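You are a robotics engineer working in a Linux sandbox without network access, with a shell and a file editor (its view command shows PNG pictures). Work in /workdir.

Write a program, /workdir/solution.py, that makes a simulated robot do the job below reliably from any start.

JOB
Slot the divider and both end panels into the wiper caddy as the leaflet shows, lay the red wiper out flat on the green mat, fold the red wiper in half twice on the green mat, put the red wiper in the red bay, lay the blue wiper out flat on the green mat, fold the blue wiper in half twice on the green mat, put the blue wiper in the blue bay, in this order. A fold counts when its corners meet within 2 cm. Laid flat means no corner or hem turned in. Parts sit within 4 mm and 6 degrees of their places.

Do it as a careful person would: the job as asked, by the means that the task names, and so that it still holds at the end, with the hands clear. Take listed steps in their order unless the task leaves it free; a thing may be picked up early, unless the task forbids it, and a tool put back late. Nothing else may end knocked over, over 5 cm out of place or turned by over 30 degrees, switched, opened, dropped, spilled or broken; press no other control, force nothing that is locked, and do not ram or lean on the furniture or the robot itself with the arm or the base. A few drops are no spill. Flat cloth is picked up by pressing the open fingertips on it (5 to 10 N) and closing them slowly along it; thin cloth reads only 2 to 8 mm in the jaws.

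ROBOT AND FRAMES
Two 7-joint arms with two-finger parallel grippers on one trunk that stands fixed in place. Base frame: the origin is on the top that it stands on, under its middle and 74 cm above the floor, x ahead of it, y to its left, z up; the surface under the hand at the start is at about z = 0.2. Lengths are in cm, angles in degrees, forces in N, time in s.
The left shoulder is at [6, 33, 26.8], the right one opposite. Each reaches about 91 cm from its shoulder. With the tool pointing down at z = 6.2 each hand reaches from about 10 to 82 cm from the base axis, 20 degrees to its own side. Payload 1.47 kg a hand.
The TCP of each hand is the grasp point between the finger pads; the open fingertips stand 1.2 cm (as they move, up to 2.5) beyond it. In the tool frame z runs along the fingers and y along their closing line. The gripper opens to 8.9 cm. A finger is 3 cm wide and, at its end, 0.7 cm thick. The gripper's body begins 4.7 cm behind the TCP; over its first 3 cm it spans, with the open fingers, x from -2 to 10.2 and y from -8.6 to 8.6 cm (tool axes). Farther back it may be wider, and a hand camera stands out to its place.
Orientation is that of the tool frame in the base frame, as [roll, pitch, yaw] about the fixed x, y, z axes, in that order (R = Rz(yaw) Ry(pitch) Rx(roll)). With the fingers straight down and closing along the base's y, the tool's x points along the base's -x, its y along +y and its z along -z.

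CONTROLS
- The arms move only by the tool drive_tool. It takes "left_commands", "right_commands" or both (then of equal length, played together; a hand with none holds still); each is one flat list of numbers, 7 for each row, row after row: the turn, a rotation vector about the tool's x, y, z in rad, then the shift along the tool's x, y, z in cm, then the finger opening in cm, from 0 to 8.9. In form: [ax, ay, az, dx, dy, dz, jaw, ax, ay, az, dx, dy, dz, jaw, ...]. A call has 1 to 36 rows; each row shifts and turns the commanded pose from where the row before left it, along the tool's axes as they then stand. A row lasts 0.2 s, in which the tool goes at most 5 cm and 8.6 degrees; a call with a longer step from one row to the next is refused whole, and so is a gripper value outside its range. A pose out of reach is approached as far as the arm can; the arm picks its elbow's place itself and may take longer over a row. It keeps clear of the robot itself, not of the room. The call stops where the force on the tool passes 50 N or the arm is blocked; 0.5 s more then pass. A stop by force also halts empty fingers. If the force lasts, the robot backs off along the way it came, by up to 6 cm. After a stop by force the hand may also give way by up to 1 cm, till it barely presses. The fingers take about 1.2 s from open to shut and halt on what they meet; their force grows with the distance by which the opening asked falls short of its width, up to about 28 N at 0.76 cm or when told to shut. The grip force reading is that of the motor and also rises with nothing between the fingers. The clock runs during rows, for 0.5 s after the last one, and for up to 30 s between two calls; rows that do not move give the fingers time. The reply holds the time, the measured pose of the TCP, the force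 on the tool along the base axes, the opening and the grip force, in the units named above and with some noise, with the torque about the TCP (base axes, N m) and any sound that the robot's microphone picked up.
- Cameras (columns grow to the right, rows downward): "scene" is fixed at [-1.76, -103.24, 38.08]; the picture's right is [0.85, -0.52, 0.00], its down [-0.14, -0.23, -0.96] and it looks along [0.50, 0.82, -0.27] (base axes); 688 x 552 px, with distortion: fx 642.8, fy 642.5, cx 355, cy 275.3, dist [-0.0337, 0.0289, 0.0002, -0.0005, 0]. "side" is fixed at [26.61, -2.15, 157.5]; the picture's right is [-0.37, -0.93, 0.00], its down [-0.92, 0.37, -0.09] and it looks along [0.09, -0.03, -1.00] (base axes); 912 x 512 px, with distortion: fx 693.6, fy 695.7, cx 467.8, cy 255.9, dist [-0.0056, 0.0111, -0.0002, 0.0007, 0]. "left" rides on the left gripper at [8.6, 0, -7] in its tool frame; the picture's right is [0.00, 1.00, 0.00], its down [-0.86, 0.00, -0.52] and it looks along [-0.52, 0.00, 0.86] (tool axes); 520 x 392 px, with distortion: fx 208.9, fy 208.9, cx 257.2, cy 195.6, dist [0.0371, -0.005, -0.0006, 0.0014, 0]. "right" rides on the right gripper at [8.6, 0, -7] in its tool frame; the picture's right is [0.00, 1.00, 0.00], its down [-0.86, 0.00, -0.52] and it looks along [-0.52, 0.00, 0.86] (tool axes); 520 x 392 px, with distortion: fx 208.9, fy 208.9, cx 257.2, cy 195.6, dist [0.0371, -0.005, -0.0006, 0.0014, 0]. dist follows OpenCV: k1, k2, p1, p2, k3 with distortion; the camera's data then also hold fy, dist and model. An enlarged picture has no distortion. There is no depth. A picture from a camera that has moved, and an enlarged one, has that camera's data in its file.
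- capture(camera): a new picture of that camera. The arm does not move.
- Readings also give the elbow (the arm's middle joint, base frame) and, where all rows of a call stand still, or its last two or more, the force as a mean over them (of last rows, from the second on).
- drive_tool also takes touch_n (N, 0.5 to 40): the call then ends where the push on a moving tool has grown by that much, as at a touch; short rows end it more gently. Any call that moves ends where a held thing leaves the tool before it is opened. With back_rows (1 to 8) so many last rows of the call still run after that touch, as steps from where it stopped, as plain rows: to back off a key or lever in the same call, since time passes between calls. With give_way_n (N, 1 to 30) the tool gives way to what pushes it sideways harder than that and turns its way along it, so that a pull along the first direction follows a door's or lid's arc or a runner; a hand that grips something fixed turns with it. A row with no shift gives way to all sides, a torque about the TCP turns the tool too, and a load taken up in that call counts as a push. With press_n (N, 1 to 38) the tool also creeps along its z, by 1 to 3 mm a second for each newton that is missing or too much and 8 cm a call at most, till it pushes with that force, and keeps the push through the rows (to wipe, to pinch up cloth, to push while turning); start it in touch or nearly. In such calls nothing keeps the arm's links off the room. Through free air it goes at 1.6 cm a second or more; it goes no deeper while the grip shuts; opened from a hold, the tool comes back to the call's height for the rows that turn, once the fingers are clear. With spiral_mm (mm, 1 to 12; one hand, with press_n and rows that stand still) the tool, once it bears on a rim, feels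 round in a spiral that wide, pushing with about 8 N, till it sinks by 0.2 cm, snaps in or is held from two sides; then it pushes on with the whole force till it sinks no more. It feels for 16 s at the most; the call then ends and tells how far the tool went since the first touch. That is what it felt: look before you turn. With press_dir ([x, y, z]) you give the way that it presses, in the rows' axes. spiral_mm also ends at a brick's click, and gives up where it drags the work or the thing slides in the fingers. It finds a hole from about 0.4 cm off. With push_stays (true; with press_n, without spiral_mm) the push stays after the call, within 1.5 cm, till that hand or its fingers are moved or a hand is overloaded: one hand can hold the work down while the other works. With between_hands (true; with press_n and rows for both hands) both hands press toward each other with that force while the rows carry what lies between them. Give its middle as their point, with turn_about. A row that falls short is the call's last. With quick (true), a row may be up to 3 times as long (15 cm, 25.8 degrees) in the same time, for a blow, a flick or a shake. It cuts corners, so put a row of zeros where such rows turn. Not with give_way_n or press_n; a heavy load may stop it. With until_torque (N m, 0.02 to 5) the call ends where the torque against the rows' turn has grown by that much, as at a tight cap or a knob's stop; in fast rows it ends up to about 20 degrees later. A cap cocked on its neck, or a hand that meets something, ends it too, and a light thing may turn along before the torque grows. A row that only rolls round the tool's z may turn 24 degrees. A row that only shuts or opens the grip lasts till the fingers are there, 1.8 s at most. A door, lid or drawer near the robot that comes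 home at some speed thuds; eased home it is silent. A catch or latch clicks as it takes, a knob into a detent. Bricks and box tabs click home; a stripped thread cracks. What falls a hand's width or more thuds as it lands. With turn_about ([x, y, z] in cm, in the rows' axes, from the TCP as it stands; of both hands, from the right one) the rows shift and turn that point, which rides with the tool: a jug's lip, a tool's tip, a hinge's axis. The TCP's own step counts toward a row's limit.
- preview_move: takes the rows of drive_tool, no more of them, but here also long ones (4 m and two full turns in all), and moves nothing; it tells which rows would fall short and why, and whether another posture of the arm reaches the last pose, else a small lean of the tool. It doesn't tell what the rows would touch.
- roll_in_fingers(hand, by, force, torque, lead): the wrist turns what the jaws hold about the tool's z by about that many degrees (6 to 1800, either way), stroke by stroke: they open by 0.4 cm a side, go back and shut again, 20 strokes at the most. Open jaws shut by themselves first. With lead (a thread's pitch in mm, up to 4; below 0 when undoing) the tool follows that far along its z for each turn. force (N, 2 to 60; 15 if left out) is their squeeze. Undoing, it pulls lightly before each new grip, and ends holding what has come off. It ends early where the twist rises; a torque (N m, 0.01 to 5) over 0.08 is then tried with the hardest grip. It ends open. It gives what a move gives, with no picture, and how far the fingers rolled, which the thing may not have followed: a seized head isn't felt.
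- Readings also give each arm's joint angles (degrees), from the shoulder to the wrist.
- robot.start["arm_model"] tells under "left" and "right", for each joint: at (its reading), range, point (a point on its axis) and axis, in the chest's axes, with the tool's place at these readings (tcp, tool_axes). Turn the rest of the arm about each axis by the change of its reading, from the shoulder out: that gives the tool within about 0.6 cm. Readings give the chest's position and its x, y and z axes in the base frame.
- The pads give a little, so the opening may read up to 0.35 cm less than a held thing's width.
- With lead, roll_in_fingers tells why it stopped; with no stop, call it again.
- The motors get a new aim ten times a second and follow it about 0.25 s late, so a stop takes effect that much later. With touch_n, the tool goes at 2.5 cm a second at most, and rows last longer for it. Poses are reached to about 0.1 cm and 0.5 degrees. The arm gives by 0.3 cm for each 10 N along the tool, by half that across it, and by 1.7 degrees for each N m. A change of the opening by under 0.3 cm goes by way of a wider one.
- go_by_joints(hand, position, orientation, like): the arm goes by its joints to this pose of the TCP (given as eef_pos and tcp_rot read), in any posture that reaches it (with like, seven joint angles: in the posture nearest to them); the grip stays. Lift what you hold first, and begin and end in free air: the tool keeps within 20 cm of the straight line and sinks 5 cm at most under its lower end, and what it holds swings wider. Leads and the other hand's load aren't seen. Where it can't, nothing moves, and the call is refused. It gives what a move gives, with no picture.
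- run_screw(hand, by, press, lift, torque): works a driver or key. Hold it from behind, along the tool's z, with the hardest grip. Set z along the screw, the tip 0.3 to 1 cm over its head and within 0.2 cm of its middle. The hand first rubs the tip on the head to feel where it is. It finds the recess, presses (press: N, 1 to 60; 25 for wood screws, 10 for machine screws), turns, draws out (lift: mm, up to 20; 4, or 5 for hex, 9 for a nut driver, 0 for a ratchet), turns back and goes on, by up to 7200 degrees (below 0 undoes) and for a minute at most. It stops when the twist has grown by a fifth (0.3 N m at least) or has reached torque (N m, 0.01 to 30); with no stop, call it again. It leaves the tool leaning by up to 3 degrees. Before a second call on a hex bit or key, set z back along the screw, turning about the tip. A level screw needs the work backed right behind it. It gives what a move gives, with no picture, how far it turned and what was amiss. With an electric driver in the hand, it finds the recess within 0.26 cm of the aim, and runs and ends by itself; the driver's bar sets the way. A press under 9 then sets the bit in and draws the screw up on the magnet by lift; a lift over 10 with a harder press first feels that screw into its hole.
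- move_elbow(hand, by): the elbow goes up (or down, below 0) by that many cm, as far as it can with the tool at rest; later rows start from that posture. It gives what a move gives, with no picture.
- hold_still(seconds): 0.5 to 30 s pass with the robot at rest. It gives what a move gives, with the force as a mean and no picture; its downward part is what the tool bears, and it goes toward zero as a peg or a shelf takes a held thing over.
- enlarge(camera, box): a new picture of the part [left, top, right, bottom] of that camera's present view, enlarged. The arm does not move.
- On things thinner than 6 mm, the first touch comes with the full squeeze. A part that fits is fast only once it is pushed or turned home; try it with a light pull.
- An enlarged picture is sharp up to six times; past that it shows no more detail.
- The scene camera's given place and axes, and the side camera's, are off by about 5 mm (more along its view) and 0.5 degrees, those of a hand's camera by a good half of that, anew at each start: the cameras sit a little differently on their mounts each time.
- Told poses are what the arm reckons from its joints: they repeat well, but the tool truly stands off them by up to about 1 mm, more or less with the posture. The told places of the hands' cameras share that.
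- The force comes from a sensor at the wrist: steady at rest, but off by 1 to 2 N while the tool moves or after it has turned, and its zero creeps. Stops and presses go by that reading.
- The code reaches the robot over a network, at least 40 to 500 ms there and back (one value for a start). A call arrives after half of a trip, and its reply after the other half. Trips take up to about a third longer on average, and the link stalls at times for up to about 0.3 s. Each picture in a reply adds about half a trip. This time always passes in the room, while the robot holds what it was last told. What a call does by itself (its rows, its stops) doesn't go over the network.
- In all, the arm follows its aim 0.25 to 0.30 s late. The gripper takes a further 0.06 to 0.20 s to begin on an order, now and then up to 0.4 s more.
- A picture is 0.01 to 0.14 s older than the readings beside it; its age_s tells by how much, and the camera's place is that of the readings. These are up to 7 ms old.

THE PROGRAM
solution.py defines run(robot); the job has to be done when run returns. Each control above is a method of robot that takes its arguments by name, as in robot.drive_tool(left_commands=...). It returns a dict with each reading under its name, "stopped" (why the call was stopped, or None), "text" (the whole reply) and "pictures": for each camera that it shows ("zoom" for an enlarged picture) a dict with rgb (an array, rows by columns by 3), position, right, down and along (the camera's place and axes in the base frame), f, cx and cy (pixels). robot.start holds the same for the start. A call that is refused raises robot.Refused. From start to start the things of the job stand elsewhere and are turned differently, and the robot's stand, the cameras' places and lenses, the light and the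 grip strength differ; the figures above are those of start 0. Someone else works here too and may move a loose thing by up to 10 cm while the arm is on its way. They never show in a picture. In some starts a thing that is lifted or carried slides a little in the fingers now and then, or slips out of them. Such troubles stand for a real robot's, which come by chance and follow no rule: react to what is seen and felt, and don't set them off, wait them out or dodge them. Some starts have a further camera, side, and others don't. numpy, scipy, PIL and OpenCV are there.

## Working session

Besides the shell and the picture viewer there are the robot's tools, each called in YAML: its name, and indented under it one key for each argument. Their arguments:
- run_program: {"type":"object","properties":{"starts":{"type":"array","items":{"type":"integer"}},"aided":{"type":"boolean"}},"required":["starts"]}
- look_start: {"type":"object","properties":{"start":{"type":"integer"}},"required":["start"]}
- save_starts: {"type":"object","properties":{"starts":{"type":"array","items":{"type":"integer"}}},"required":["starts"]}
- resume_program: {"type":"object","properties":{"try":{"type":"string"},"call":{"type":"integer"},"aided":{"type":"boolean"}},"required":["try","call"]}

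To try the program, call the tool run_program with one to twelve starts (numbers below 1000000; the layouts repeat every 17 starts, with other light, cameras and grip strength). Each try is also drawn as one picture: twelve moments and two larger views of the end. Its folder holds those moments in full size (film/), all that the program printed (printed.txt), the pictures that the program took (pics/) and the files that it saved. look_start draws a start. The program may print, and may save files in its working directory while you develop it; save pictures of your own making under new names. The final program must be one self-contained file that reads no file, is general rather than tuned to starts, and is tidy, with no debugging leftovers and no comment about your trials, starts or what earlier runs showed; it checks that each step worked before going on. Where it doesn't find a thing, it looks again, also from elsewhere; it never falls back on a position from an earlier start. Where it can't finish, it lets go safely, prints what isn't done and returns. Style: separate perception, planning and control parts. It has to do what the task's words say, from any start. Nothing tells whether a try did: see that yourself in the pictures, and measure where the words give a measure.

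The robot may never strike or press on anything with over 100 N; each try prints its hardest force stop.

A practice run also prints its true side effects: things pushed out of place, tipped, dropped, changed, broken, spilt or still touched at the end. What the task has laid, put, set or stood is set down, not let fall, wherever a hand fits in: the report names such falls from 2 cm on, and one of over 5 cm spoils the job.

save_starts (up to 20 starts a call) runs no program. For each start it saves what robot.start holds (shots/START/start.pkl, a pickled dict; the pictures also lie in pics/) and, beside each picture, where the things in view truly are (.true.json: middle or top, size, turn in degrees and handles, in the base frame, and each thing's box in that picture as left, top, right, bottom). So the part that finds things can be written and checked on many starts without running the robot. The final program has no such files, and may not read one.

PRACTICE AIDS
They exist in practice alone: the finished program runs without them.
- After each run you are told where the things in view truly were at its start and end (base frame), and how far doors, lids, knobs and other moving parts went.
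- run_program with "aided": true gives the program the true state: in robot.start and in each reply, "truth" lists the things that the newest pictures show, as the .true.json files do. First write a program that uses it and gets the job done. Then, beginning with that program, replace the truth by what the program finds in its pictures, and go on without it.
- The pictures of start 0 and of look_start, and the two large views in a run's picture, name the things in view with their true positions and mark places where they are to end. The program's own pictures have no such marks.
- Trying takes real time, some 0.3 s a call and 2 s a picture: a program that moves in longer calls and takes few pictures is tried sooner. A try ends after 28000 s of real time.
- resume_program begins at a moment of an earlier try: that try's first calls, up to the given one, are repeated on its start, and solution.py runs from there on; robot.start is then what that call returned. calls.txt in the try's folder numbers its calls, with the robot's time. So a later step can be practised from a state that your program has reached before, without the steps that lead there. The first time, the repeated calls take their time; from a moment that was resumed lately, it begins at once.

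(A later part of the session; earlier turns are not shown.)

View /workdir/v/a.png

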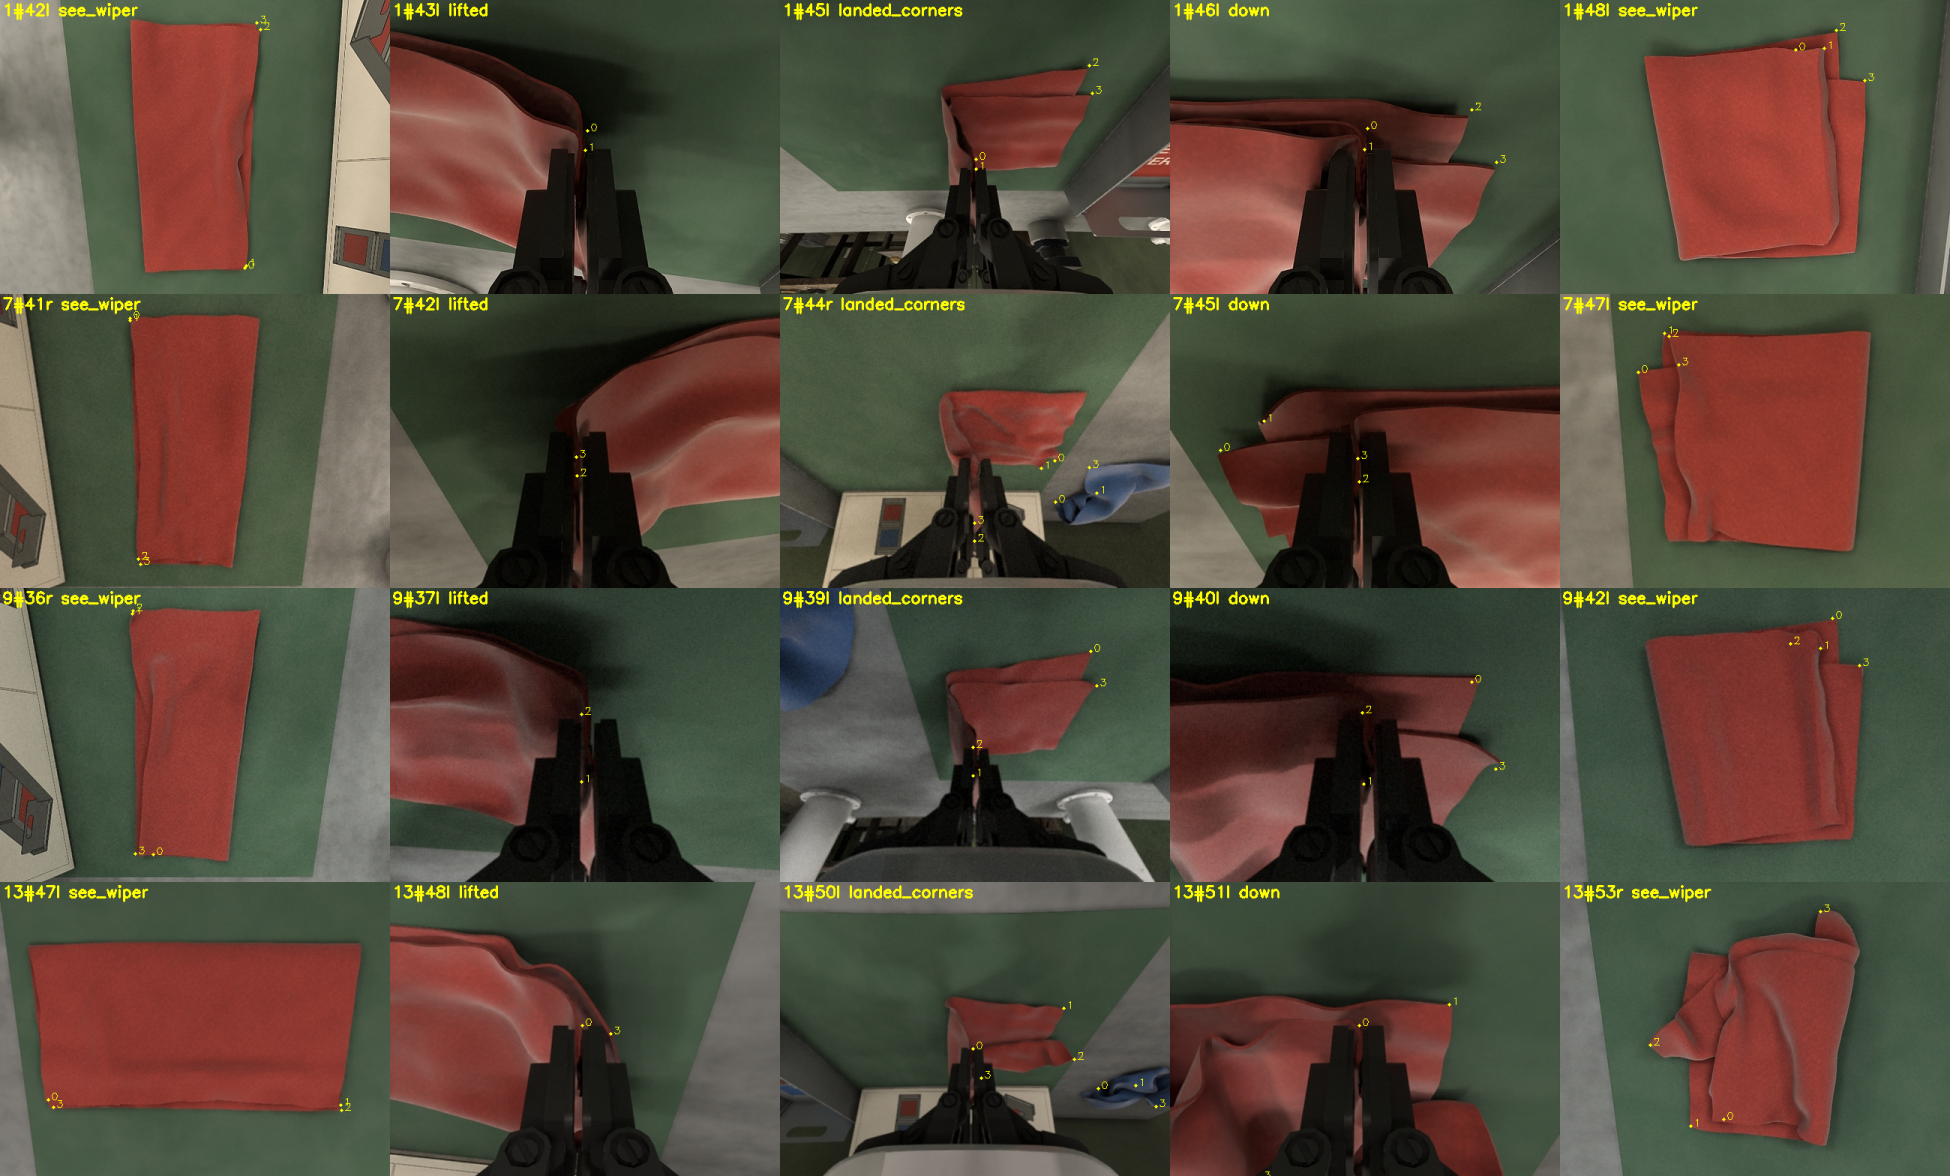

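```bash
cd /workdir && wc -l src/*.py && cat src/a_head.py src/e_plan.py
```

```text
   140 src/a_head.py
   191 src/b_view.py
   190 src/c_things.py
   252 src/d_cloth.py
   622 src/e_plan.py
   288 src/f_rig.py
   423 src/g_job.py
   164 src/x_base.py
   130 src/z_dev.py
  2400 total
"""Assemble the wiper caddy, then flatten, fold and stow the red and the blue wiper.

Parts: geometry, perception (pictures to places), planning (places to poses),
control (poses to motion) and the job that ties them together. Units: cm, degrees, N.
"""
import contextlib
import itertools
from dataclasses import dataclass, field, replace

import cv2
import numpy as np
from scipy import ndimage, optimize
from scipy.spatial.transform import Rotation

# ---------------------------------------------------------------- robot and work pieces

HANDS = ("left", "right")
OTHER = {"left": "right", "right": "left"}
SIDE = {"left": 1, "right": -1}
SHOULDER = {"left": np.array([6.0, 33.0]), "right": np.array([6.0, -33.0])}
OPEN = 8.9
CAMERA_AT = np.array([8.6, 0.0, -7.0])
CAMERA_SLANT = 31.0

MAT_TOP = 0.2
CADDY_HALF = np.array([19.5, 9.3])
CADDY_FLOOR, CADDY_RIM = 0.6, 5.7
SLOT_PITCH = 17.8
BAY_AT = {"red": -8.9, "blue": 8.9}
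LABEL_HALF = np.array([5.5, 6.5])
PANEL_HALF, FOOT_HALF = 8.9, np.array([7.5, 1.4])
PANEL_HEIGHT = {"divider": 5.0, "end panel": 8.5}
LEAFLET_SLOPE, LEAFLET_TOP, LEAFLET_SPAN = 0.58, 27.5, (-45.0, 2.5)
WIPER = 27.5


class Trouble(Exception):
    """A step did not work out; the caller may look again and retry."""


class Slipped(Trouble):
    """Something has left the fingers."""


# ---------------------------------------------------------------- geometry

DOWN = Rotation.from_euler("xyz", [180, 0, 180], degrees=True)


def norm(v):
    return np.linalg.norm(v, axis=-1)


def unit(v):
    return v / np.maximum(norm(v), 1e-9)[..., None]


def across(v):
    """The vector a quarter turn to the left of v."""
    return np.stack([-v[..., 1], v[..., 0]], -1)


def heading(v):
    return np.degrees(np.arctan2(v[..., 1], v[..., 0]))


def along(angle):
    a = np.radians(angle)
    return np.stack([np.cos(a), np.sin(a)], -1)


def wrap(angle, period=360.0):
    return (angle + period / 2) % period - period / 2


def lift(xy, z):
    xy = np.asarray(xy, float)
    return np.concatenate([xy, np.broadcast_to(np.asarray(z, float), xy.shape[:-1])[..., None]], -1)


def fit_line(points):
    """A point on and the direction of the line through the points, outliers set aside."""
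    dx, dy, x, y = cv2.fitLine(np.float32(points), cv2.DIST_HUBER, 0.05, 1e-3, 1e-3).ravel()
    return np.array([x, y], float), np.array([dx, dy], float)


def crossing(a, b):
    (p, d), (q, e) = a, b
    return p + d * ((q - p) @ across(e)) / (d @ across(e))


@dataclass
class Frame:
    """A place and a turn on the table."""
    origin: np.ndarray
    angle: float

    @property
    def axes(self):
        return np.array([along(self.angle), along(self.angle + 90)])

    def out(self, local):
        return self.origin + np.asarray(local, float) @ self.axes

    def into(self, points):
        return (np.asarray(points, float) - self.origin) @ self.axes.T


def pose(xy, z, yaw, jaw, tilt=(0.0, 0.0)):
    """[x, y, z, yaw, tilt x, tilt y, jaw]. At yaw 0 the camera is on the hand's -x side and
    the jaws close along y; yaw is not wrapped, so that it tells how the wrist is wound."""
    return np.array([xy[0], xy[1], z, yaw, tilt[0], tilt[1], jaw], float)


def leaning(direction, angle):
    """The tilt that takes the wrist toward a direction."""
    return across(np.asarray(direction, float)) * angle


def attitude(p):
    return (Rotation.from_rotvec([p[4], p[5], 0], degrees=True)
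            * Rotation.from_euler("z", p[3], degrees=True) * DOWN)


def pose_from(position, rotation, like):
    """The pose of a measured tool, with the winding and the jaw of a known pose."""
    finger = rotation.apply([0, 0, 1.0])
    axis = np.cross([0, 0, -1.0], finger)
    tilt = unit(axis) * np.degrees(np.arctan2(norm(axis), -finger[2]))
    x = (Rotation.from_rotvec(tilt, degrees=True).inv() * rotation * DOWN.inv()).apply([1.0, 0, 0])
    return pose(position, position[2], like[3] + wrap(heading(x) - like[3]), like[6], tilt)


def moved(p, xy=(0.0, 0.0), dz=0.0, z=None, jaw=None):
    q = p.copy()
    q[:2] += xy
    q[2] = q[2] + dz if z is None else z
    if jaw is not None:
        q[6] = jaw
    return q


# ---------------------------------------------------------------- planning: reach and room

TRAVEL_HEIGHT, PERCH_HEIGHT = 15.0, 34.0
MOST_TWIST, ARMS_APART = 163.0, 2.4
TIP_ON_CLOTH = 2.9
LOOK_PITCH = 12.0


def azimuth(hand, xy):
    return float(heading(np.asarray(xy[:2]) - SHOULDER[hand]))


def wound(hand, xy, yaw):
    """The count of a yaw that lies in the middle turn of the wrist at a place."""
    middle = azimuth(hand, xy) + 180 * SIDE[hand]
    return middle + wrap(yaw - middle)


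def winding(hand, p):
    """The angle of the wrist's last joint at a pose, with the arm in its natural posture."""
    return SIDE[hand] * (p[3] - azimuth(hand, p)) - 180


def twist(hand, p):
    return abs(winding(hand, p))


def natural_posture(hand, p):
    return [-SIDE[hand] * azimuth(hand, p), -30.0, 0.0, 140.0, 0.0, 70.0, winding(hand, p)]


def strain(hand, p):
    """By how much a pose is too far (above 0) or too near (below 0) for the arm."""
    finger = attitude(p).apply([0, 0, 1.0])
    wrist = p[:3] - 26.9 * finger - lift(SHOULDER[hand], 26.8)
    sideways = wrist - (wrist @ finger) * finger
    far = norm(wrist - 7.6 * unit(sideways)) - 62.5
    return max(far, 0.0) + min(norm(wrist[:2]) - 19.0, 0.0)


def eased(hand, p):
    """The pose, leaned toward or away from the shoulder as far as the arm needs."""
    q = p.copy()
    for _ in range(15):
        excess = strain(hand, q)
        if excess == 0:
            break
        q[4:6] += leaning(along(azimuth(hand, p)), -3 * np.sign(excess))
    return q


def hand_points(p):
    """Points on the outside of the hand."""
    tip, body = p[6] / 2 + 0.7, 6.3 + 0.26 * p[6]
    half = [(1.5, tip, 2.4), (-1.5, tip, 2.4), (1.8, tip + 2.6, -1.5), (-1.8, tip + 2.6, -1.5),
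            (2, body, -4.7), (-2, body, -4.7), (10.2, 2.5, -4.7), (12, 2.5, -8),
            (4, 6.5, -12), (-4, 6.5, -12), (7, 7, -24), (-7, 7, -24)]
    return p[:3] + attitude(p).apply([(x, y * s, z) for x, y, z in half for s in (-1, 1)])


def arm_balls(hand, p):
    """Centres and radii of balls that enclose the hand, the wrist and half of the forearm."""
    body, shoulder = 3.0 + 0.26 * p[6], lift(SHOULDER[hand], 26.8)
    balls = np.array([(0, 0, 0, 1.6 + p[6] / 2), (0, body, -6.5, 3.4), (0, -body, -6.5, 3.4), (4.5, 0, -7, 3.2),
                      (9, 0, -7.5, 3.2), (0, 0, -13, 5.2), (0, 0, -19, 5.2), (0, 0, -25, 5.2)])
    centres = p[:3] + attitude(p).apply(balls[:, :3])
    finger, back = unit(p[:3] - centres[-1]), shoulder - centres[-1]
    wrist = centres[-1] + 7.6 * unit(back - (back @ finger) * finger)
    elbow = (wrist + shoulder) / 2 + [0, 0, np.sqrt(max(0.0, 32.5 ** 2 - norm(wrist - shoulder) ** 2 / 4))]
    return np.vstack([centres, wrist + np.outer([0, 0.25, 0.5], elbow - wrist)]), np.append(balls[:, 3], [5.5] * 3)


def clearance(poses):
    """The least distance between the two arms at these poses."""
    (a, ra), (b, rb) = (arm_balls(hand, poses[hand]) for hand in HANDS)
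    return (norm(a[:, None] - b) - ra[:, None] - rb).min()


def fouls(p, points, margin=0.4):
    """Whether any of the points lies in the hand."""
    x, y, z = attitude(p).inv().apply(points - p[:3]).T
    tip = p[6] / 2 + 0.7
    half = np.interp(-z, [-2.5, 1.5, 4.7], [tip, tip + 2.6, 6.3 + 0.26 * p[6]])
    body = (z < 2.5 + margin) & (np.abs(x) < 2 + margin) & (np.abs(y) < half + margin)
    return bool((body | ((z < margin - 4.7) & (x > 0) & (x < 12) & (np.abs(y) < 2.5 + margin))).any())


@dataclass
class Table:
    """What is known of the work place."""
    caddy: Frame = None
    mat: Mat = None
    sighted: dict = field(default_factory=dict)

    def in_leaflet(self, points, margin=0.6):
        local = self.mat.frame.into(points[..., :2])
        behind = local[..., 0] - self.mat.depth(local[..., 1]) - LEAFLET_SLOPE * points[..., 2]
        return ((behind > -margin) & (points[..., 2] < LEAFLET_TOP + margin)
                & (local[..., 1] > LEAFLET_SPAN[0]) & (local[..., 1] < LEAFLET_SPAN[1]))

    def in_caddy(self, points, margin=0.6):
        local = np.abs(self.caddy.into(points[..., :2]))
        height = np.where(local[..., 0] > SLOT_PITCH - 2, CADDY_FLOOR + PANEL_HEIGHT["end panel"], CADDY_RIM)
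        return (local < CADDY_HALF + margin).all(-1) & (points[..., 2] < height + margin)

    def roomy(self, p, caddy=True):
        """Whether the hand at this pose is clear of the leaflet and the caddy."""
        points = hand_points(p)
        return not ((self.mat and self.in_leaflet(points).any())
                    or (caddy and self.caddy and self.in_caddy(points).any()))

    def beside_caddy(self, xy):
        """Whether loose things of the job may lie at a place."""
        local = self.caddy.into(xy)
        return ((local[..., 1] > CADDY_HALF[1] + 1) & (local[..., 0] > -42) & (local[..., 0] < 32)
                & ~self.in_leaflet(lift(xy, 0.0), margin=0.0))

    def free_span(self):
        """The free stretch of the mat along its y."""
        wall = self.mat.frame.into(self.caddy.out([[-CADDY_HALF[0], CADDY_HALF[1]], CADDY_HALF]))
        return wall[:, 1].max(), 0.0

    def spot(self, width=WIPER):
        """Where a wiper is to lie open, as nearly between the arms as can be, and half the mat's depth there."""
        low, high = self.free_span()
        y = max(min(self.mat.frame.into([30.0, 0.0])[1], high - width / 2 - 1.5), low + 22.5)
        depth = min(self.mat.depth(y - WIPER / 2), self.mat.depth(y + WIPER / 2))
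        return Frame(self.mat.frame.out([depth / 2, y]), self.mat.frame.angle), depth / 2

    def on_mat(self, outline):
        """The share of an outline's area that lies on the mat."""
        local = self.mat.frame.into(outline.points)
        return area_of(np.clip(local, [0.0, -np.inf], [np.inf, 0.0])) / area_of(local)

    def bay(self, colour, turn=0.0):
        return Frame(self.caddy.out([BAY_AT[colour], 0.0]), self.caddy.angle + turn)

    def suits(self, hand, poses):
        """Whether the hand has room at all of the poses, and its wrist the turn."""
        return all(self.roomy(p) and twist(hand, p) < MOST_TWIST for p in poses)


def viewpoint(hand, target, height, yaw):
    """A pose from which the hand's camera looks down on a place, from aside if the arm needs that."""
    back = -along(azimuth(hand, target))
    upright = attitude(pose(target, 0, yaw, OPEN, leaning(along(yaw), LOOK_PITCH)))
    for aside in (0, 4, -4, 8, -8, 12, -12, 16, 20, 25, 30, 35):
        rotation = Rotation.from_rotvec(lift(leaning(back, np.degrees(np.arctan2(aside, height))), 0), degrees=True) * upright
        position = lift(target + aside * back, height) - rotation.apply(CAMERA_AT)
        p = pose_from(position, rotation, pose(target, 0, wound(hand, position, yaw), OPEN))
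        if strain(hand, p) == 0:
            break
    return p


def resting(hand, turn=0.0):
    xy = SHOULDER[hand] + [26.0, 21.0 * SIDE[hand]]
    return pose(xy, 32.0, azimuth(hand, xy) + (180 + turn) * SIDE[hand], OPEN)


def outside(hand, p, radius):
    """The pose, moved away from the arm's base till it is at least so far from it."""
    offset = p[:2] - SHOULDER[hand]
    return moved(p, max(0.0, radius - norm(offset)) * unit(offset))


def perches(poses):
    """Poses in free air near the present ones, far enough apart for the arms to change their posture."""
    places = {hand: SHOULDER[hand] + np.clip(norm(p[:2] - SHOULDER[hand]), 28, 44) * along(azimuth(hand, p))
              for hand, p in poses.items()}
    lack = max(0.0, 36.0 - (places["left"][1] - places["right"][1])) / 2
    high = {hand: outside(hand, pose(places[hand] + [0.0, SIDE[hand] * lack], PERCH_HEIGHT, 0.0, p[6]), 28.0)
            for hand, p in poses.items()}
    return {hand: wound_like(hand, high[hand], p) for hand, p in poses.items()}


def wound_like(hand, p, other):
    """The pose, turned so that the wrist is wound as at another one."""
    return pose(p, p[2], other[3] + azimuth(hand, p) - azimuth(hand, other), p[6], p[4:6])


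def route(hand, start, goal, height=TRAVEL_HEIGHT, aside=0.0):
    """Up, out to the arm's own side if asked, round its base and down: always six poses."""
    up, over = moved(start, z=max(start[2], height)), moved(goal, z=max(goal[2], height))
    radius = min(norm(up[:2] - SHOULDER[hand]), norm(over[:2] - SHOULDER[hand]), 30.0)
    away, beside = (outside(hand, moved(p, (0.0, SIDE[hand] * aside)), radius) for p in (up, over))
    for p, near in ((away, up), (beside, over)):
        p[3] += azimuth(hand, p) - azimuth(hand, near) if twist(hand, p) > max(160, twist(hand, near)) else 0.0
    return [up, away, outside(hand, (away + beside) / 2, radius), beside, over, goal]


# ---------------------------------------------------------------- planning: panels

SLOTS = (("divider", 0.0), ("end panel", SLOT_PITCH), ("end panel", -SLOT_PITCH))
GRIP_DEPTH = {"divider": 0.5, "end panel": 2.0}
PANEL_JAW, CARRY_OVER = 3.0, 9.8
PANEL_HOLDS = ((0, 0.0), (12, 0.0), (-12, 0.0), (24, 1.2), (-20, -0.8), (34, 2.2), (12, 4.5), (24, 5.0), (36, 5.5),
               (-12, -4.5), (48, 6.5))


def panel_grip(hand, panel, flip, pitch, offset):
    yaw = wound(hand, panel.frame.origin, panel.frame.angle + flip)
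    depth = GRIP_DEPTH[panel.kind] * (1.0 if pitch < 30 else 0.6)
    return pose(panel.frame.origin + offset * along(yaw), panel.top - depth, yaw, PANEL_JAW, leaning(along(yaw), pitch))


def seated(table, kind, slot):
    return Panel(kind, Frame(table.caddy.out([slot, 0.0]), table.caddy.angle + 90), CADDY_FLOOR)


def way_into_slot(place, goal, end):
    """Dip one lower corner of the panel into the slot, draw it up to the wall, level the panel and lower it."""
    u = end * along(goal.frame.angle)
    corner, rim, way = lift(goal.frame.origin + PANEL_HALF * u, goal.floor), CADDY_RIM - CADDY_FLOOR, []
    for angle, slide, height in ((6, -0.35, rim + 1.0), (6, -0.35, rim - 0.6), (6, 0.18, rim - 0.6),
                                 (0, 0.2, rim - 0.6), (0, 0.0, rim - 0.9), (0, 0.0, -1.0)):
        turn = Rotation.from_rotvec(lift(leaning(u, angle), 0), degrees=True)
        position = corner + turn.apply(place[:3] - corner) + lift(slide * u, height)
        way.append(pose_from(position, turn * attitude(place), moved(place, jaw=0.0)))
    return way


def set_aside(table, panel, others):
    """The panel as it would stand at the freest place of the mat."""
    mat, (low, high) = table.mat.frame, table.free_span()
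    places = [Panel(panel.kind, Frame(mat.out([x, y]), mat.angle + turn))
              for x in (11.0, 17.0) for y in np.arange(low + 12, high - 8, 4.0) for turn in (0, 90)]
    return max(places, key=lambda place: min(15.0, *map(place.distance, others)) - norm(place.frame.origin - panel.frame.origin) / 20)
< truncated lines 382-519 >
...N_CLOTH, yaw, STROKE_JAW) for xy in (start, start + shift)]
            if table.suits(hand, path) and all(strain(hand, p) == 0 and norm(p[4:6]) < 16 for p in path):
                cost = abs(yaw - at[hand][3]) / 60 + max(0, twist(hand, path[0]) - 110) / 15 + sum(norm(p[4:6]) for p in path) / 5
                yield cost + norm(start - SHOULDER[hand]) / 10, hand, path

    options = []
    for hands in itertools.permutations(HANDS, len(strokes)):
        for chosen in itertools.product(*(choices(hand, *stroke) for hand, stroke in zip(hands, strokes))):
            paths = {hand: path for _, hand, path in chosen}
            gap = min(clearance({hand: paths[hand][k] for hand in HANDS}) for k in (0, 1)) if len(paths) > 1 else 6.0
            if gap > 3.0:
                options.append((sum(cost for cost, _, _ in chosen) - min(gap, 6.0), paths))
    return [paths for _, paths in sorted(options, key=lambda option: option[0])[:4]]


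# ---------------------------------------------------------------- planning: laying a wiper flat

SPLAYS = ((0, 0), (12, 0), (0, 12), (12, 12), (21, 0), (0, 21), (21, -9), (-9, 21), (19, 19))


@dataclass
class Progress:
    """What has been tried on a wiper that is to lie flat."""
    trail: np.ndarray = None
    hung_from: str = None
    slides: int = 0
    hem_lays: int = 0
    setbacks: int = 0

    def laid(self, trail, hung_from):
        self.trail, self.hung_from, self.slides, self.setbacks = trail, hung_from, 0, 0
        self.hem_lays = self.hem_lays + 1 if hung_from == "hem" else 0


def lies_flat(table, outline, sheet, slides):
    """Whether a wiper lies flat and on the mat; what slides do not take out any more is a mere ripple."""
    return (sheet.fault < (1.0 if slides < 2 else 1.35) and table.on_mat(outline) > (0.97 if slides < 3 else 0.93)
            and abs(sheet.frame.angle - table.mat.frame.angle) < 20)


def slides_for(table, sheet, past):
    """Slides (leading side, shift) that roll out the worst hem of an open wiper or centre a flat one, best first."""
    spot, room = table.spot()
    if not sheet.open or abs(sheet.frame.angle - spot.angle) > 20:
        return []
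    outward = along(sheet.frame.angle + np.array([270.0, 0.0, 90.0, 180.0]))
    (x, y), (wall, edge) = spot.into(sheet.points).T, np.array(table.free_span()) - table.mat.frame.into(spot.origin)[1]
    free = y.min() - wall - 6.0, room - 0.4 - x.max(), edge + 1.0 - y.max(), x.min() + room + 4.0
    home = np.array([0.3 - x.mean(), min(0.0, edge - 1.0 - y.max()) + max(0.0, wall + 7.0 - y.min())]) @ spot.axes
    if sheet.fault < (1.0 if past.slides < 2 else 1.35):
        wanted = [(int((outward @ home).argmax()), (outward @ home).max())]
    else:
        suspect = sheet.rucks + sheet.dents / 40 - (0 if past.trail is None else 0.012 * outward @ past.trail)
        worst = int(suspect.argmax())
        lack = WIPER - min(norm(sheet.points[k] - sheet.points[k - 1]) for k in (worst, worst - 2))
        wanted = [((worst + 2) % 4, np.clip(2 * lack + 1.5, 3.0, 7.0)), (worst, 3.5)]
    slides = []
    for (side, amount), part in itertools.product(wanted, (1.0, 0.7)):
        length, sideways = part * min(amount, free[side]), across(outward[side])
        if length > min(1.6, 0.6 * amount) and length > 0.5:
            slides.append((side, length * outward[side] + np.clip(home @ sideways, -length / 4, length / 4) * sideways))
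    return slides


def slide_strokes(sheet, side, shift):
    """Strokes that draw a wiper along by the corners of one side, parting a little to keep that side straight."""
    first, second = sheet.corners[side], sheet.corners[(side + 1) % 4]
    apart = 0.12 * norm(shift) * unit(second.point - first.point)
    return [(corner.point + STROKE_INSET * corner.inward, shift + way) for corner, way in ((first, -apart), (second, apart))]


def abreast(table, pinches, angle):
    """The holds that come side by side when turned to an angle, each with the way that their edge then faces."""
    found = []
    for splays, direction in itertools.product(SPLAYS, (1, -1)):
        right, left = (replace(pinch, splay=splay) for pinch, splay in zip(pinches[::direction], splays))
        turn = float(wrap(heading(left.place - right.place) - 90 - angle))
        if abs(turn) < 105 and norm(left.place - right.place) > 9:
            frame = Frame((left.place + right.place) / 2, angle + turn)
            found += [(abs(turn) - 15 * direction + 2 * np.abs(splays).sum(), hold, direction)
                      for hold in holds(frame, {"left": left, "right": right}) if hold.fits(table)]
    return [option[1:] for option in sorted(found, key=lambda option: option[0])]


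def laying_ways(room, direction, is_hem):
    """Ways (x, z, lean) to lower a hanging wiper and draw it along the mat, longest drag first."""
    length = WIPER - HEM_PINCH[1]
    if direction > 0:
        end = room - 2.5 if is_hem else 5.5
        styles = [(room - 4 - length - drag, end, lean, -16.0 * is_hem) for drag, lean in ((4, 8), (4, 22), (1, 22), (-2, 30))]
    else:
        land = 1.2 - room
        styles = [(land, land + length + drag, 0.0, 0.0) for drag in (4.5, 2.5, 0.5, -2.5)]
    return [[(direction * x, z, lean) for x, z, lean in
             ((land, 30.0, first), (land, 26.5, first), (land + 4, 24.0, first), (end - 2.5, 9.0, last),
              (end, 6.0, last), (end, 3.4, last))] for land, end, first, last in styles]


def spreading_ways(table, pinches, is_hem):
    """Holds with two pinches, each with its way to lay the wiper and that way's frame, easiest first."""
    spot, room = table.spot(WIPER if is_hem else 1.4 * WIPER)
    for style, (hold, direction) in itertools.product(range(4), abreast(table, pinches, spot.angle)):
        yield hold, laying_ways(room, direction if is_hem else 1, is_hem)[style], spot


def kite_way(table, hand, grip, outward, direction):
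    """One hand's path that hangs a wiper from a corner and lays it out along the mat."""
    spot, _ = table.spot()
    low, _ = table.free_span()
    wall = low - table.mat.frame.into(spot.origin)[1]
    tail, head = (wall + 3.0, wall + 39.0) if direction > 0 else (wall + 46.5, wall + 9.5)
    turn = wrap(spot.angle + 90 * direction - heading(outward))
    yaw = wound(hand, spot.origin, grip[3] + turn)
    raised = grip[:2] + [min(0.0, 0.6 * (spot.origin[0] - grip[0])), 0.0]
    way = [(grip[:2], grip[2] + 8.0, grip[3]), (raised, 30.0, grip[3]), ([spot.origin[0], raised[1]], 44.0, (grip[3] + yaw) / 2),
           (spot.out([0, tail - direction]), 44.0, yaw), (spot.out([0, tail]), 37.0, yaw),
           (spot.out([0, tail + 8 * direction]), 31.0, yaw), (spot.out([0, head - 2 * direction]), 8.0, yaw),
           (spot.out([0, head]), 6.0, yaw), (spot.out([0, head - 2 * direction]), 3.4, yaw)]
    return [eased(hand, pose(xy, z, a, 0.0)) for xy, z, a in way]


def kite_ways(table, pinch, at):
    """One hand, its grip, its path and the way that it draws the wiper out, easiest first."""
    options = []
    for hand, flip, direction in itertools.product(HANDS, (90, -90), (1, -1)):
        yaw = wound(hand, pinch.place, heading(pinch.outward) + flip)
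        grip = fingertips_at(hand, pinch.place, TIP_ON_CLOTH, yaw, pinch.width)
        way = kite_way(table, hand, grip, pinch.outward, direction)
        if strain(hand, grip) == 0 and norm(grip[4:6]) < 13 and table.suits(hand, [grip, *way]):
            cost = (abs(way[-1][3] - yaw) + abs(yaw - at[hand][3]) / 2 + 3 * norm(way[3][4:6])
                    + 10 * norm(way[-1][4:6]) + 30 * norm(grip[4:6]) + 2 * norm(pinch.place - SHOULDER[hand]))
            options.append((cost, hand, grip, way, direction * along(table.mat.frame.angle + 90)))
    return [option[1:] for option in sorted(options, key=lambda option: option[0])]


# ---------------------------------------------------------------- planning: folding and stowing

FOLD_OUT = ((0.0, 26.5), (4.0, 24.5), (14.5, 21.2), (24.7, 12.3), (16.7, 12.0))
END_PINCH, END_INSET = (4.0, 2.8), 2.1
END_SPLAYS = ((12.0, 12.0), (16.0, 9.0), (8.0, 17.0), (15.0, 15.0), (4.0, 21.0))
BAY_WAY = ((-13.0, 23.0), (-12.0, 16.0), (-4.0, 12.0), (2.0, 9.0), (4.6, 6.5), (4.0, 4.9))

# A sweep gathers an edge against the inner finger: (outer finger, inner finger, roll), measured in from that edge.
HEMS_SWEEP = ((-0.6, 4.8, 3.2), (2.4, 4.8, 5.0), (4.8, 4.8, 6.0))
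CREASE_SWEEP = ((0.8, 4.8, 0.0), (2.8, 4.8, 0.0), (4.8, 4.8, 0.0))
STOW_SWEEP = ((-1.2, 4.0, 2.5), (4.0, 4.0, 5.0))


@dataclass
class Doubling:
    """How the held end comes back over the lying one: the cloth in the fingers, the way (x, z) of the hands
    relative to where the ends meet, the opening that irons the pinch flat, and a last pull on the upper layer."""
    held: float
    way: tuple
    opening: float
    pull: float


FIRST_FOLD = Doubling(4.8, ((5.5, 10.0), (2.2, 7.0), (0.4, 5.2), (1.2, 3.4)), 4.0, 1.2)
SECOND_FOLD = Doubling(4.5, ((5.0, 9.5), (2.2, 6.6), (0.6, 4.4), (0.0, 3.4)), 5.7, 0.0)


def edge_frame(first, second):
    """The frame of the edge between two corners that follow each other, with x into the cloth."""
    return Frame((first.point + second.point) / 2, float(heading(second.point - first.point)) + 90)


def hem_holds(first, second):
    """Holds on the hem between two corners that follow each other."""
    edge, u = edge_frame(first, second), unit(second.point - first.point)
    pinches = [hem_pinch(corner.point, way, across(u), HEM_PINCH) for corner, way in ((first, u), (second, -u))]
    pinches.sort(key=lambda pinch: -pinch.place[1])
    return holds(Frame(edge.out([HEM_PINCH[1], 0.0]), edge.angle), dict(zip(HANDS, pinches)))[:3]


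def first_folds(table, sheet):
    """Holds on the near hem, or else the far one, each with the frame in which the other hem is to land."""
    spot, room = table.spot()
    near, far = hem_holds(sheet.corners[3], sheet.corners[0]), hem_holds(sheet.corners[1], sheet.corners[2])
    ways = [(near, shift - room, 0) for shift in (1.5, -0.5, 3.5, -2.5)] + [(far, room - shift, 180) for shift in (3.5, 1.2)]
    return [(hold, Frame(spot.out([x, 0.0]), spot.angle + turn)) for found, x, turn in ways for hold in found if hold.fits(table)]


def end_holds(first, second, creaseward):
    """Holds on a short end of a wiper folded once, the pinch at the hems first. The hands are close, so they lean apart."""
    edge = edge_frame(first, second)
    hems, crease = sorted((first.point, second.point), key=lambda point: point @ creaseward)
    u, inward, found = unit(crease - hems), along(edge.angle), []
    for splays, order in itertools.product(END_SPLAYS, (HANDS, HANDS[::-1])):
        pinches = [hem_pinch(point, way, inward, END_PINCH, END_INSET, splay) for point, way, splay in zip((hems, crease), (u, -u), splays)]
        found += holds(Frame(edge.out([END_PINCH[1], 0.0]), edge.angle), dict(zip(order, pinches)))[:1]
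    return found


def second_folds(table, corners, creaseward):
    """Holds on either end of a wiper folded once, each with the frame in which the other end is to land."""
    mat, (low, high) = table.mat.frame, table.free_span()
    x, middle = mat.into(np.mean([corner.point for corner in corners], 0))[0], mat.into([35.0, 0.0])[1]
    options = []
    for side, first, second in ((1, corners[2], corners[3]), (-1, corners[0], corners[1])):
        y = np.clip(middle + 12 * side, *((low + 28.0, high + 2.0) if side > 0 else (low + 1.0, high - 24.0)))
        options += [(hold, Frame(mat.out([x, y]), mat.angle - 90 * side))
                    for hold in end_holds(first, second, creaseward) if hold.fits(table)]
    return sorted(options, key=lambda option: sum(pinch.splay ** 2 for pinch in option[0].pinches.values()))


def end_sweeps(hold):
    """The hands' paths that gather both layers of the held end."""
    return {hand: [hold.pose(hand, hold.frame, (outer + inner) / 2 - pinch.depth, TIP_ON_CLOTH, -roll, jaw=inner - outer)
                   for outer, inner, roll in sweep]
            for (hand, pinch), sweep in zip(hold.pinches.items(), (HEMS_SWEEP, CREASE_SWEEP))}


def truing_strokes(outline, stacks, end, aim):
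    """Strokes that bring the upper layer's corners over the lowest ones: a pull at the end, or else toward the crease."""
    strokes = []
    for stack in stacks:
        side = np.sign(end.into(stack.lowest)[1])
        error = (stack.lowest - stack.upper) @ end.axes.T + [aim, 0.0]
        crease = end.into(outline.farthest(along(end.angle + 45 * side)).point)
        slack = 2 * max(0.0, WIPER / 2 - 0.6 - crease[0])
        if error[0] + slack > max(0.6, norm(error) - 0.3):
            amount = min(error[0] + slack, 3.0)
            strokes.append((end.out(crease - [2.4 + amount / 2, 2.4 * side]), amount * end.axes[0]))
        else:
            strokes.append((stack.upper + np.array([2.3, -2.3 * side]) @ end.axes, error @ end.axes))
    return strokes


def stowing_ways(table, colour, crease):
    """One hand, its sweep at the middle of a folded wiper's crease, its way into the bay and that way's direction."""
    outward, options = -along(crease.angle), []
    for hand, flip, side in itertools.product(HANDS, (90, -90), (90, -90)):
        yaw, bay = wound(hand, crease.origin, heading(outward) + flip), table.bay(colour, side)
        turned = wound(hand, bay.origin, bay.angle + flip)
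        sweep = [fingertips_at(hand, crease.out([(outer + inner) / 2, 0.0]), TIP_ON_CLOTH, yaw, inner - outer, leaning(outward, roll))
                 for outer, inner, roll in STOW_SWEEP]
        way = [fingertips_at(hand, crease.out([STOW_SWEEP[-1][0] - s, 0.0]), z, yaw, 0.0) for s, z in ((0.5, 6.0), (1.0, 23.0))]
        way += [fingertips_at(hand, bay.out([s, 0.0]), z, turned, 0.0) for s, z in BAY_WAY]
        if table.suits(hand, sweep) and all(twist(hand, p) < MOST_TWIST and table.roomy(p, caddy=False) for p in way):
            cost = abs(turned - yaw) + 10 * norm(way[-1][4:6]) + 10 * norm(sweep[0][4:6]) + twist(hand, way[-1]) / 4
            options.append((cost + norm(bay.origin - SHOULDER[hand]), hand, sweep, way, along(bay.angle)))
    return [option[1:] for option in sorted(options, key=lambda option: option[0])]


def unstowing_ways(table, colour):
    """One hand, its grip on a wiper in its bay and its way back to the mat; the camera stays over the divider."""
    bay, (spot, _) = table.bay(colour), table.spot()
    place = bay.out([-np.sign(BAY_AT[colour]), 0.0])
    for hand in sorted(HANDS, key=lambda hand: norm(place - SHOULDER[hand])):
        yaw = wound(hand, place, bay.angle + 180 * (BAY_AT[colour] < 0))
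        grip = fingertips_at(hand, place, TIP_ON_CLOTH + CADDY_FLOOR, yaw, TIP_PINCH[0])
        way = [eased(hand, wound_like(hand, pose(xy, z, 0.0, 0.0), grip)) for xy, z in
               ((place, 12.0), (place, 36.0), (spot.out([0.0, -6.0]), 36.0), (spot.out([0.0, -6.0]), 14.0), (spot.origin, 4.0))]
        yield hand, grip, way
```

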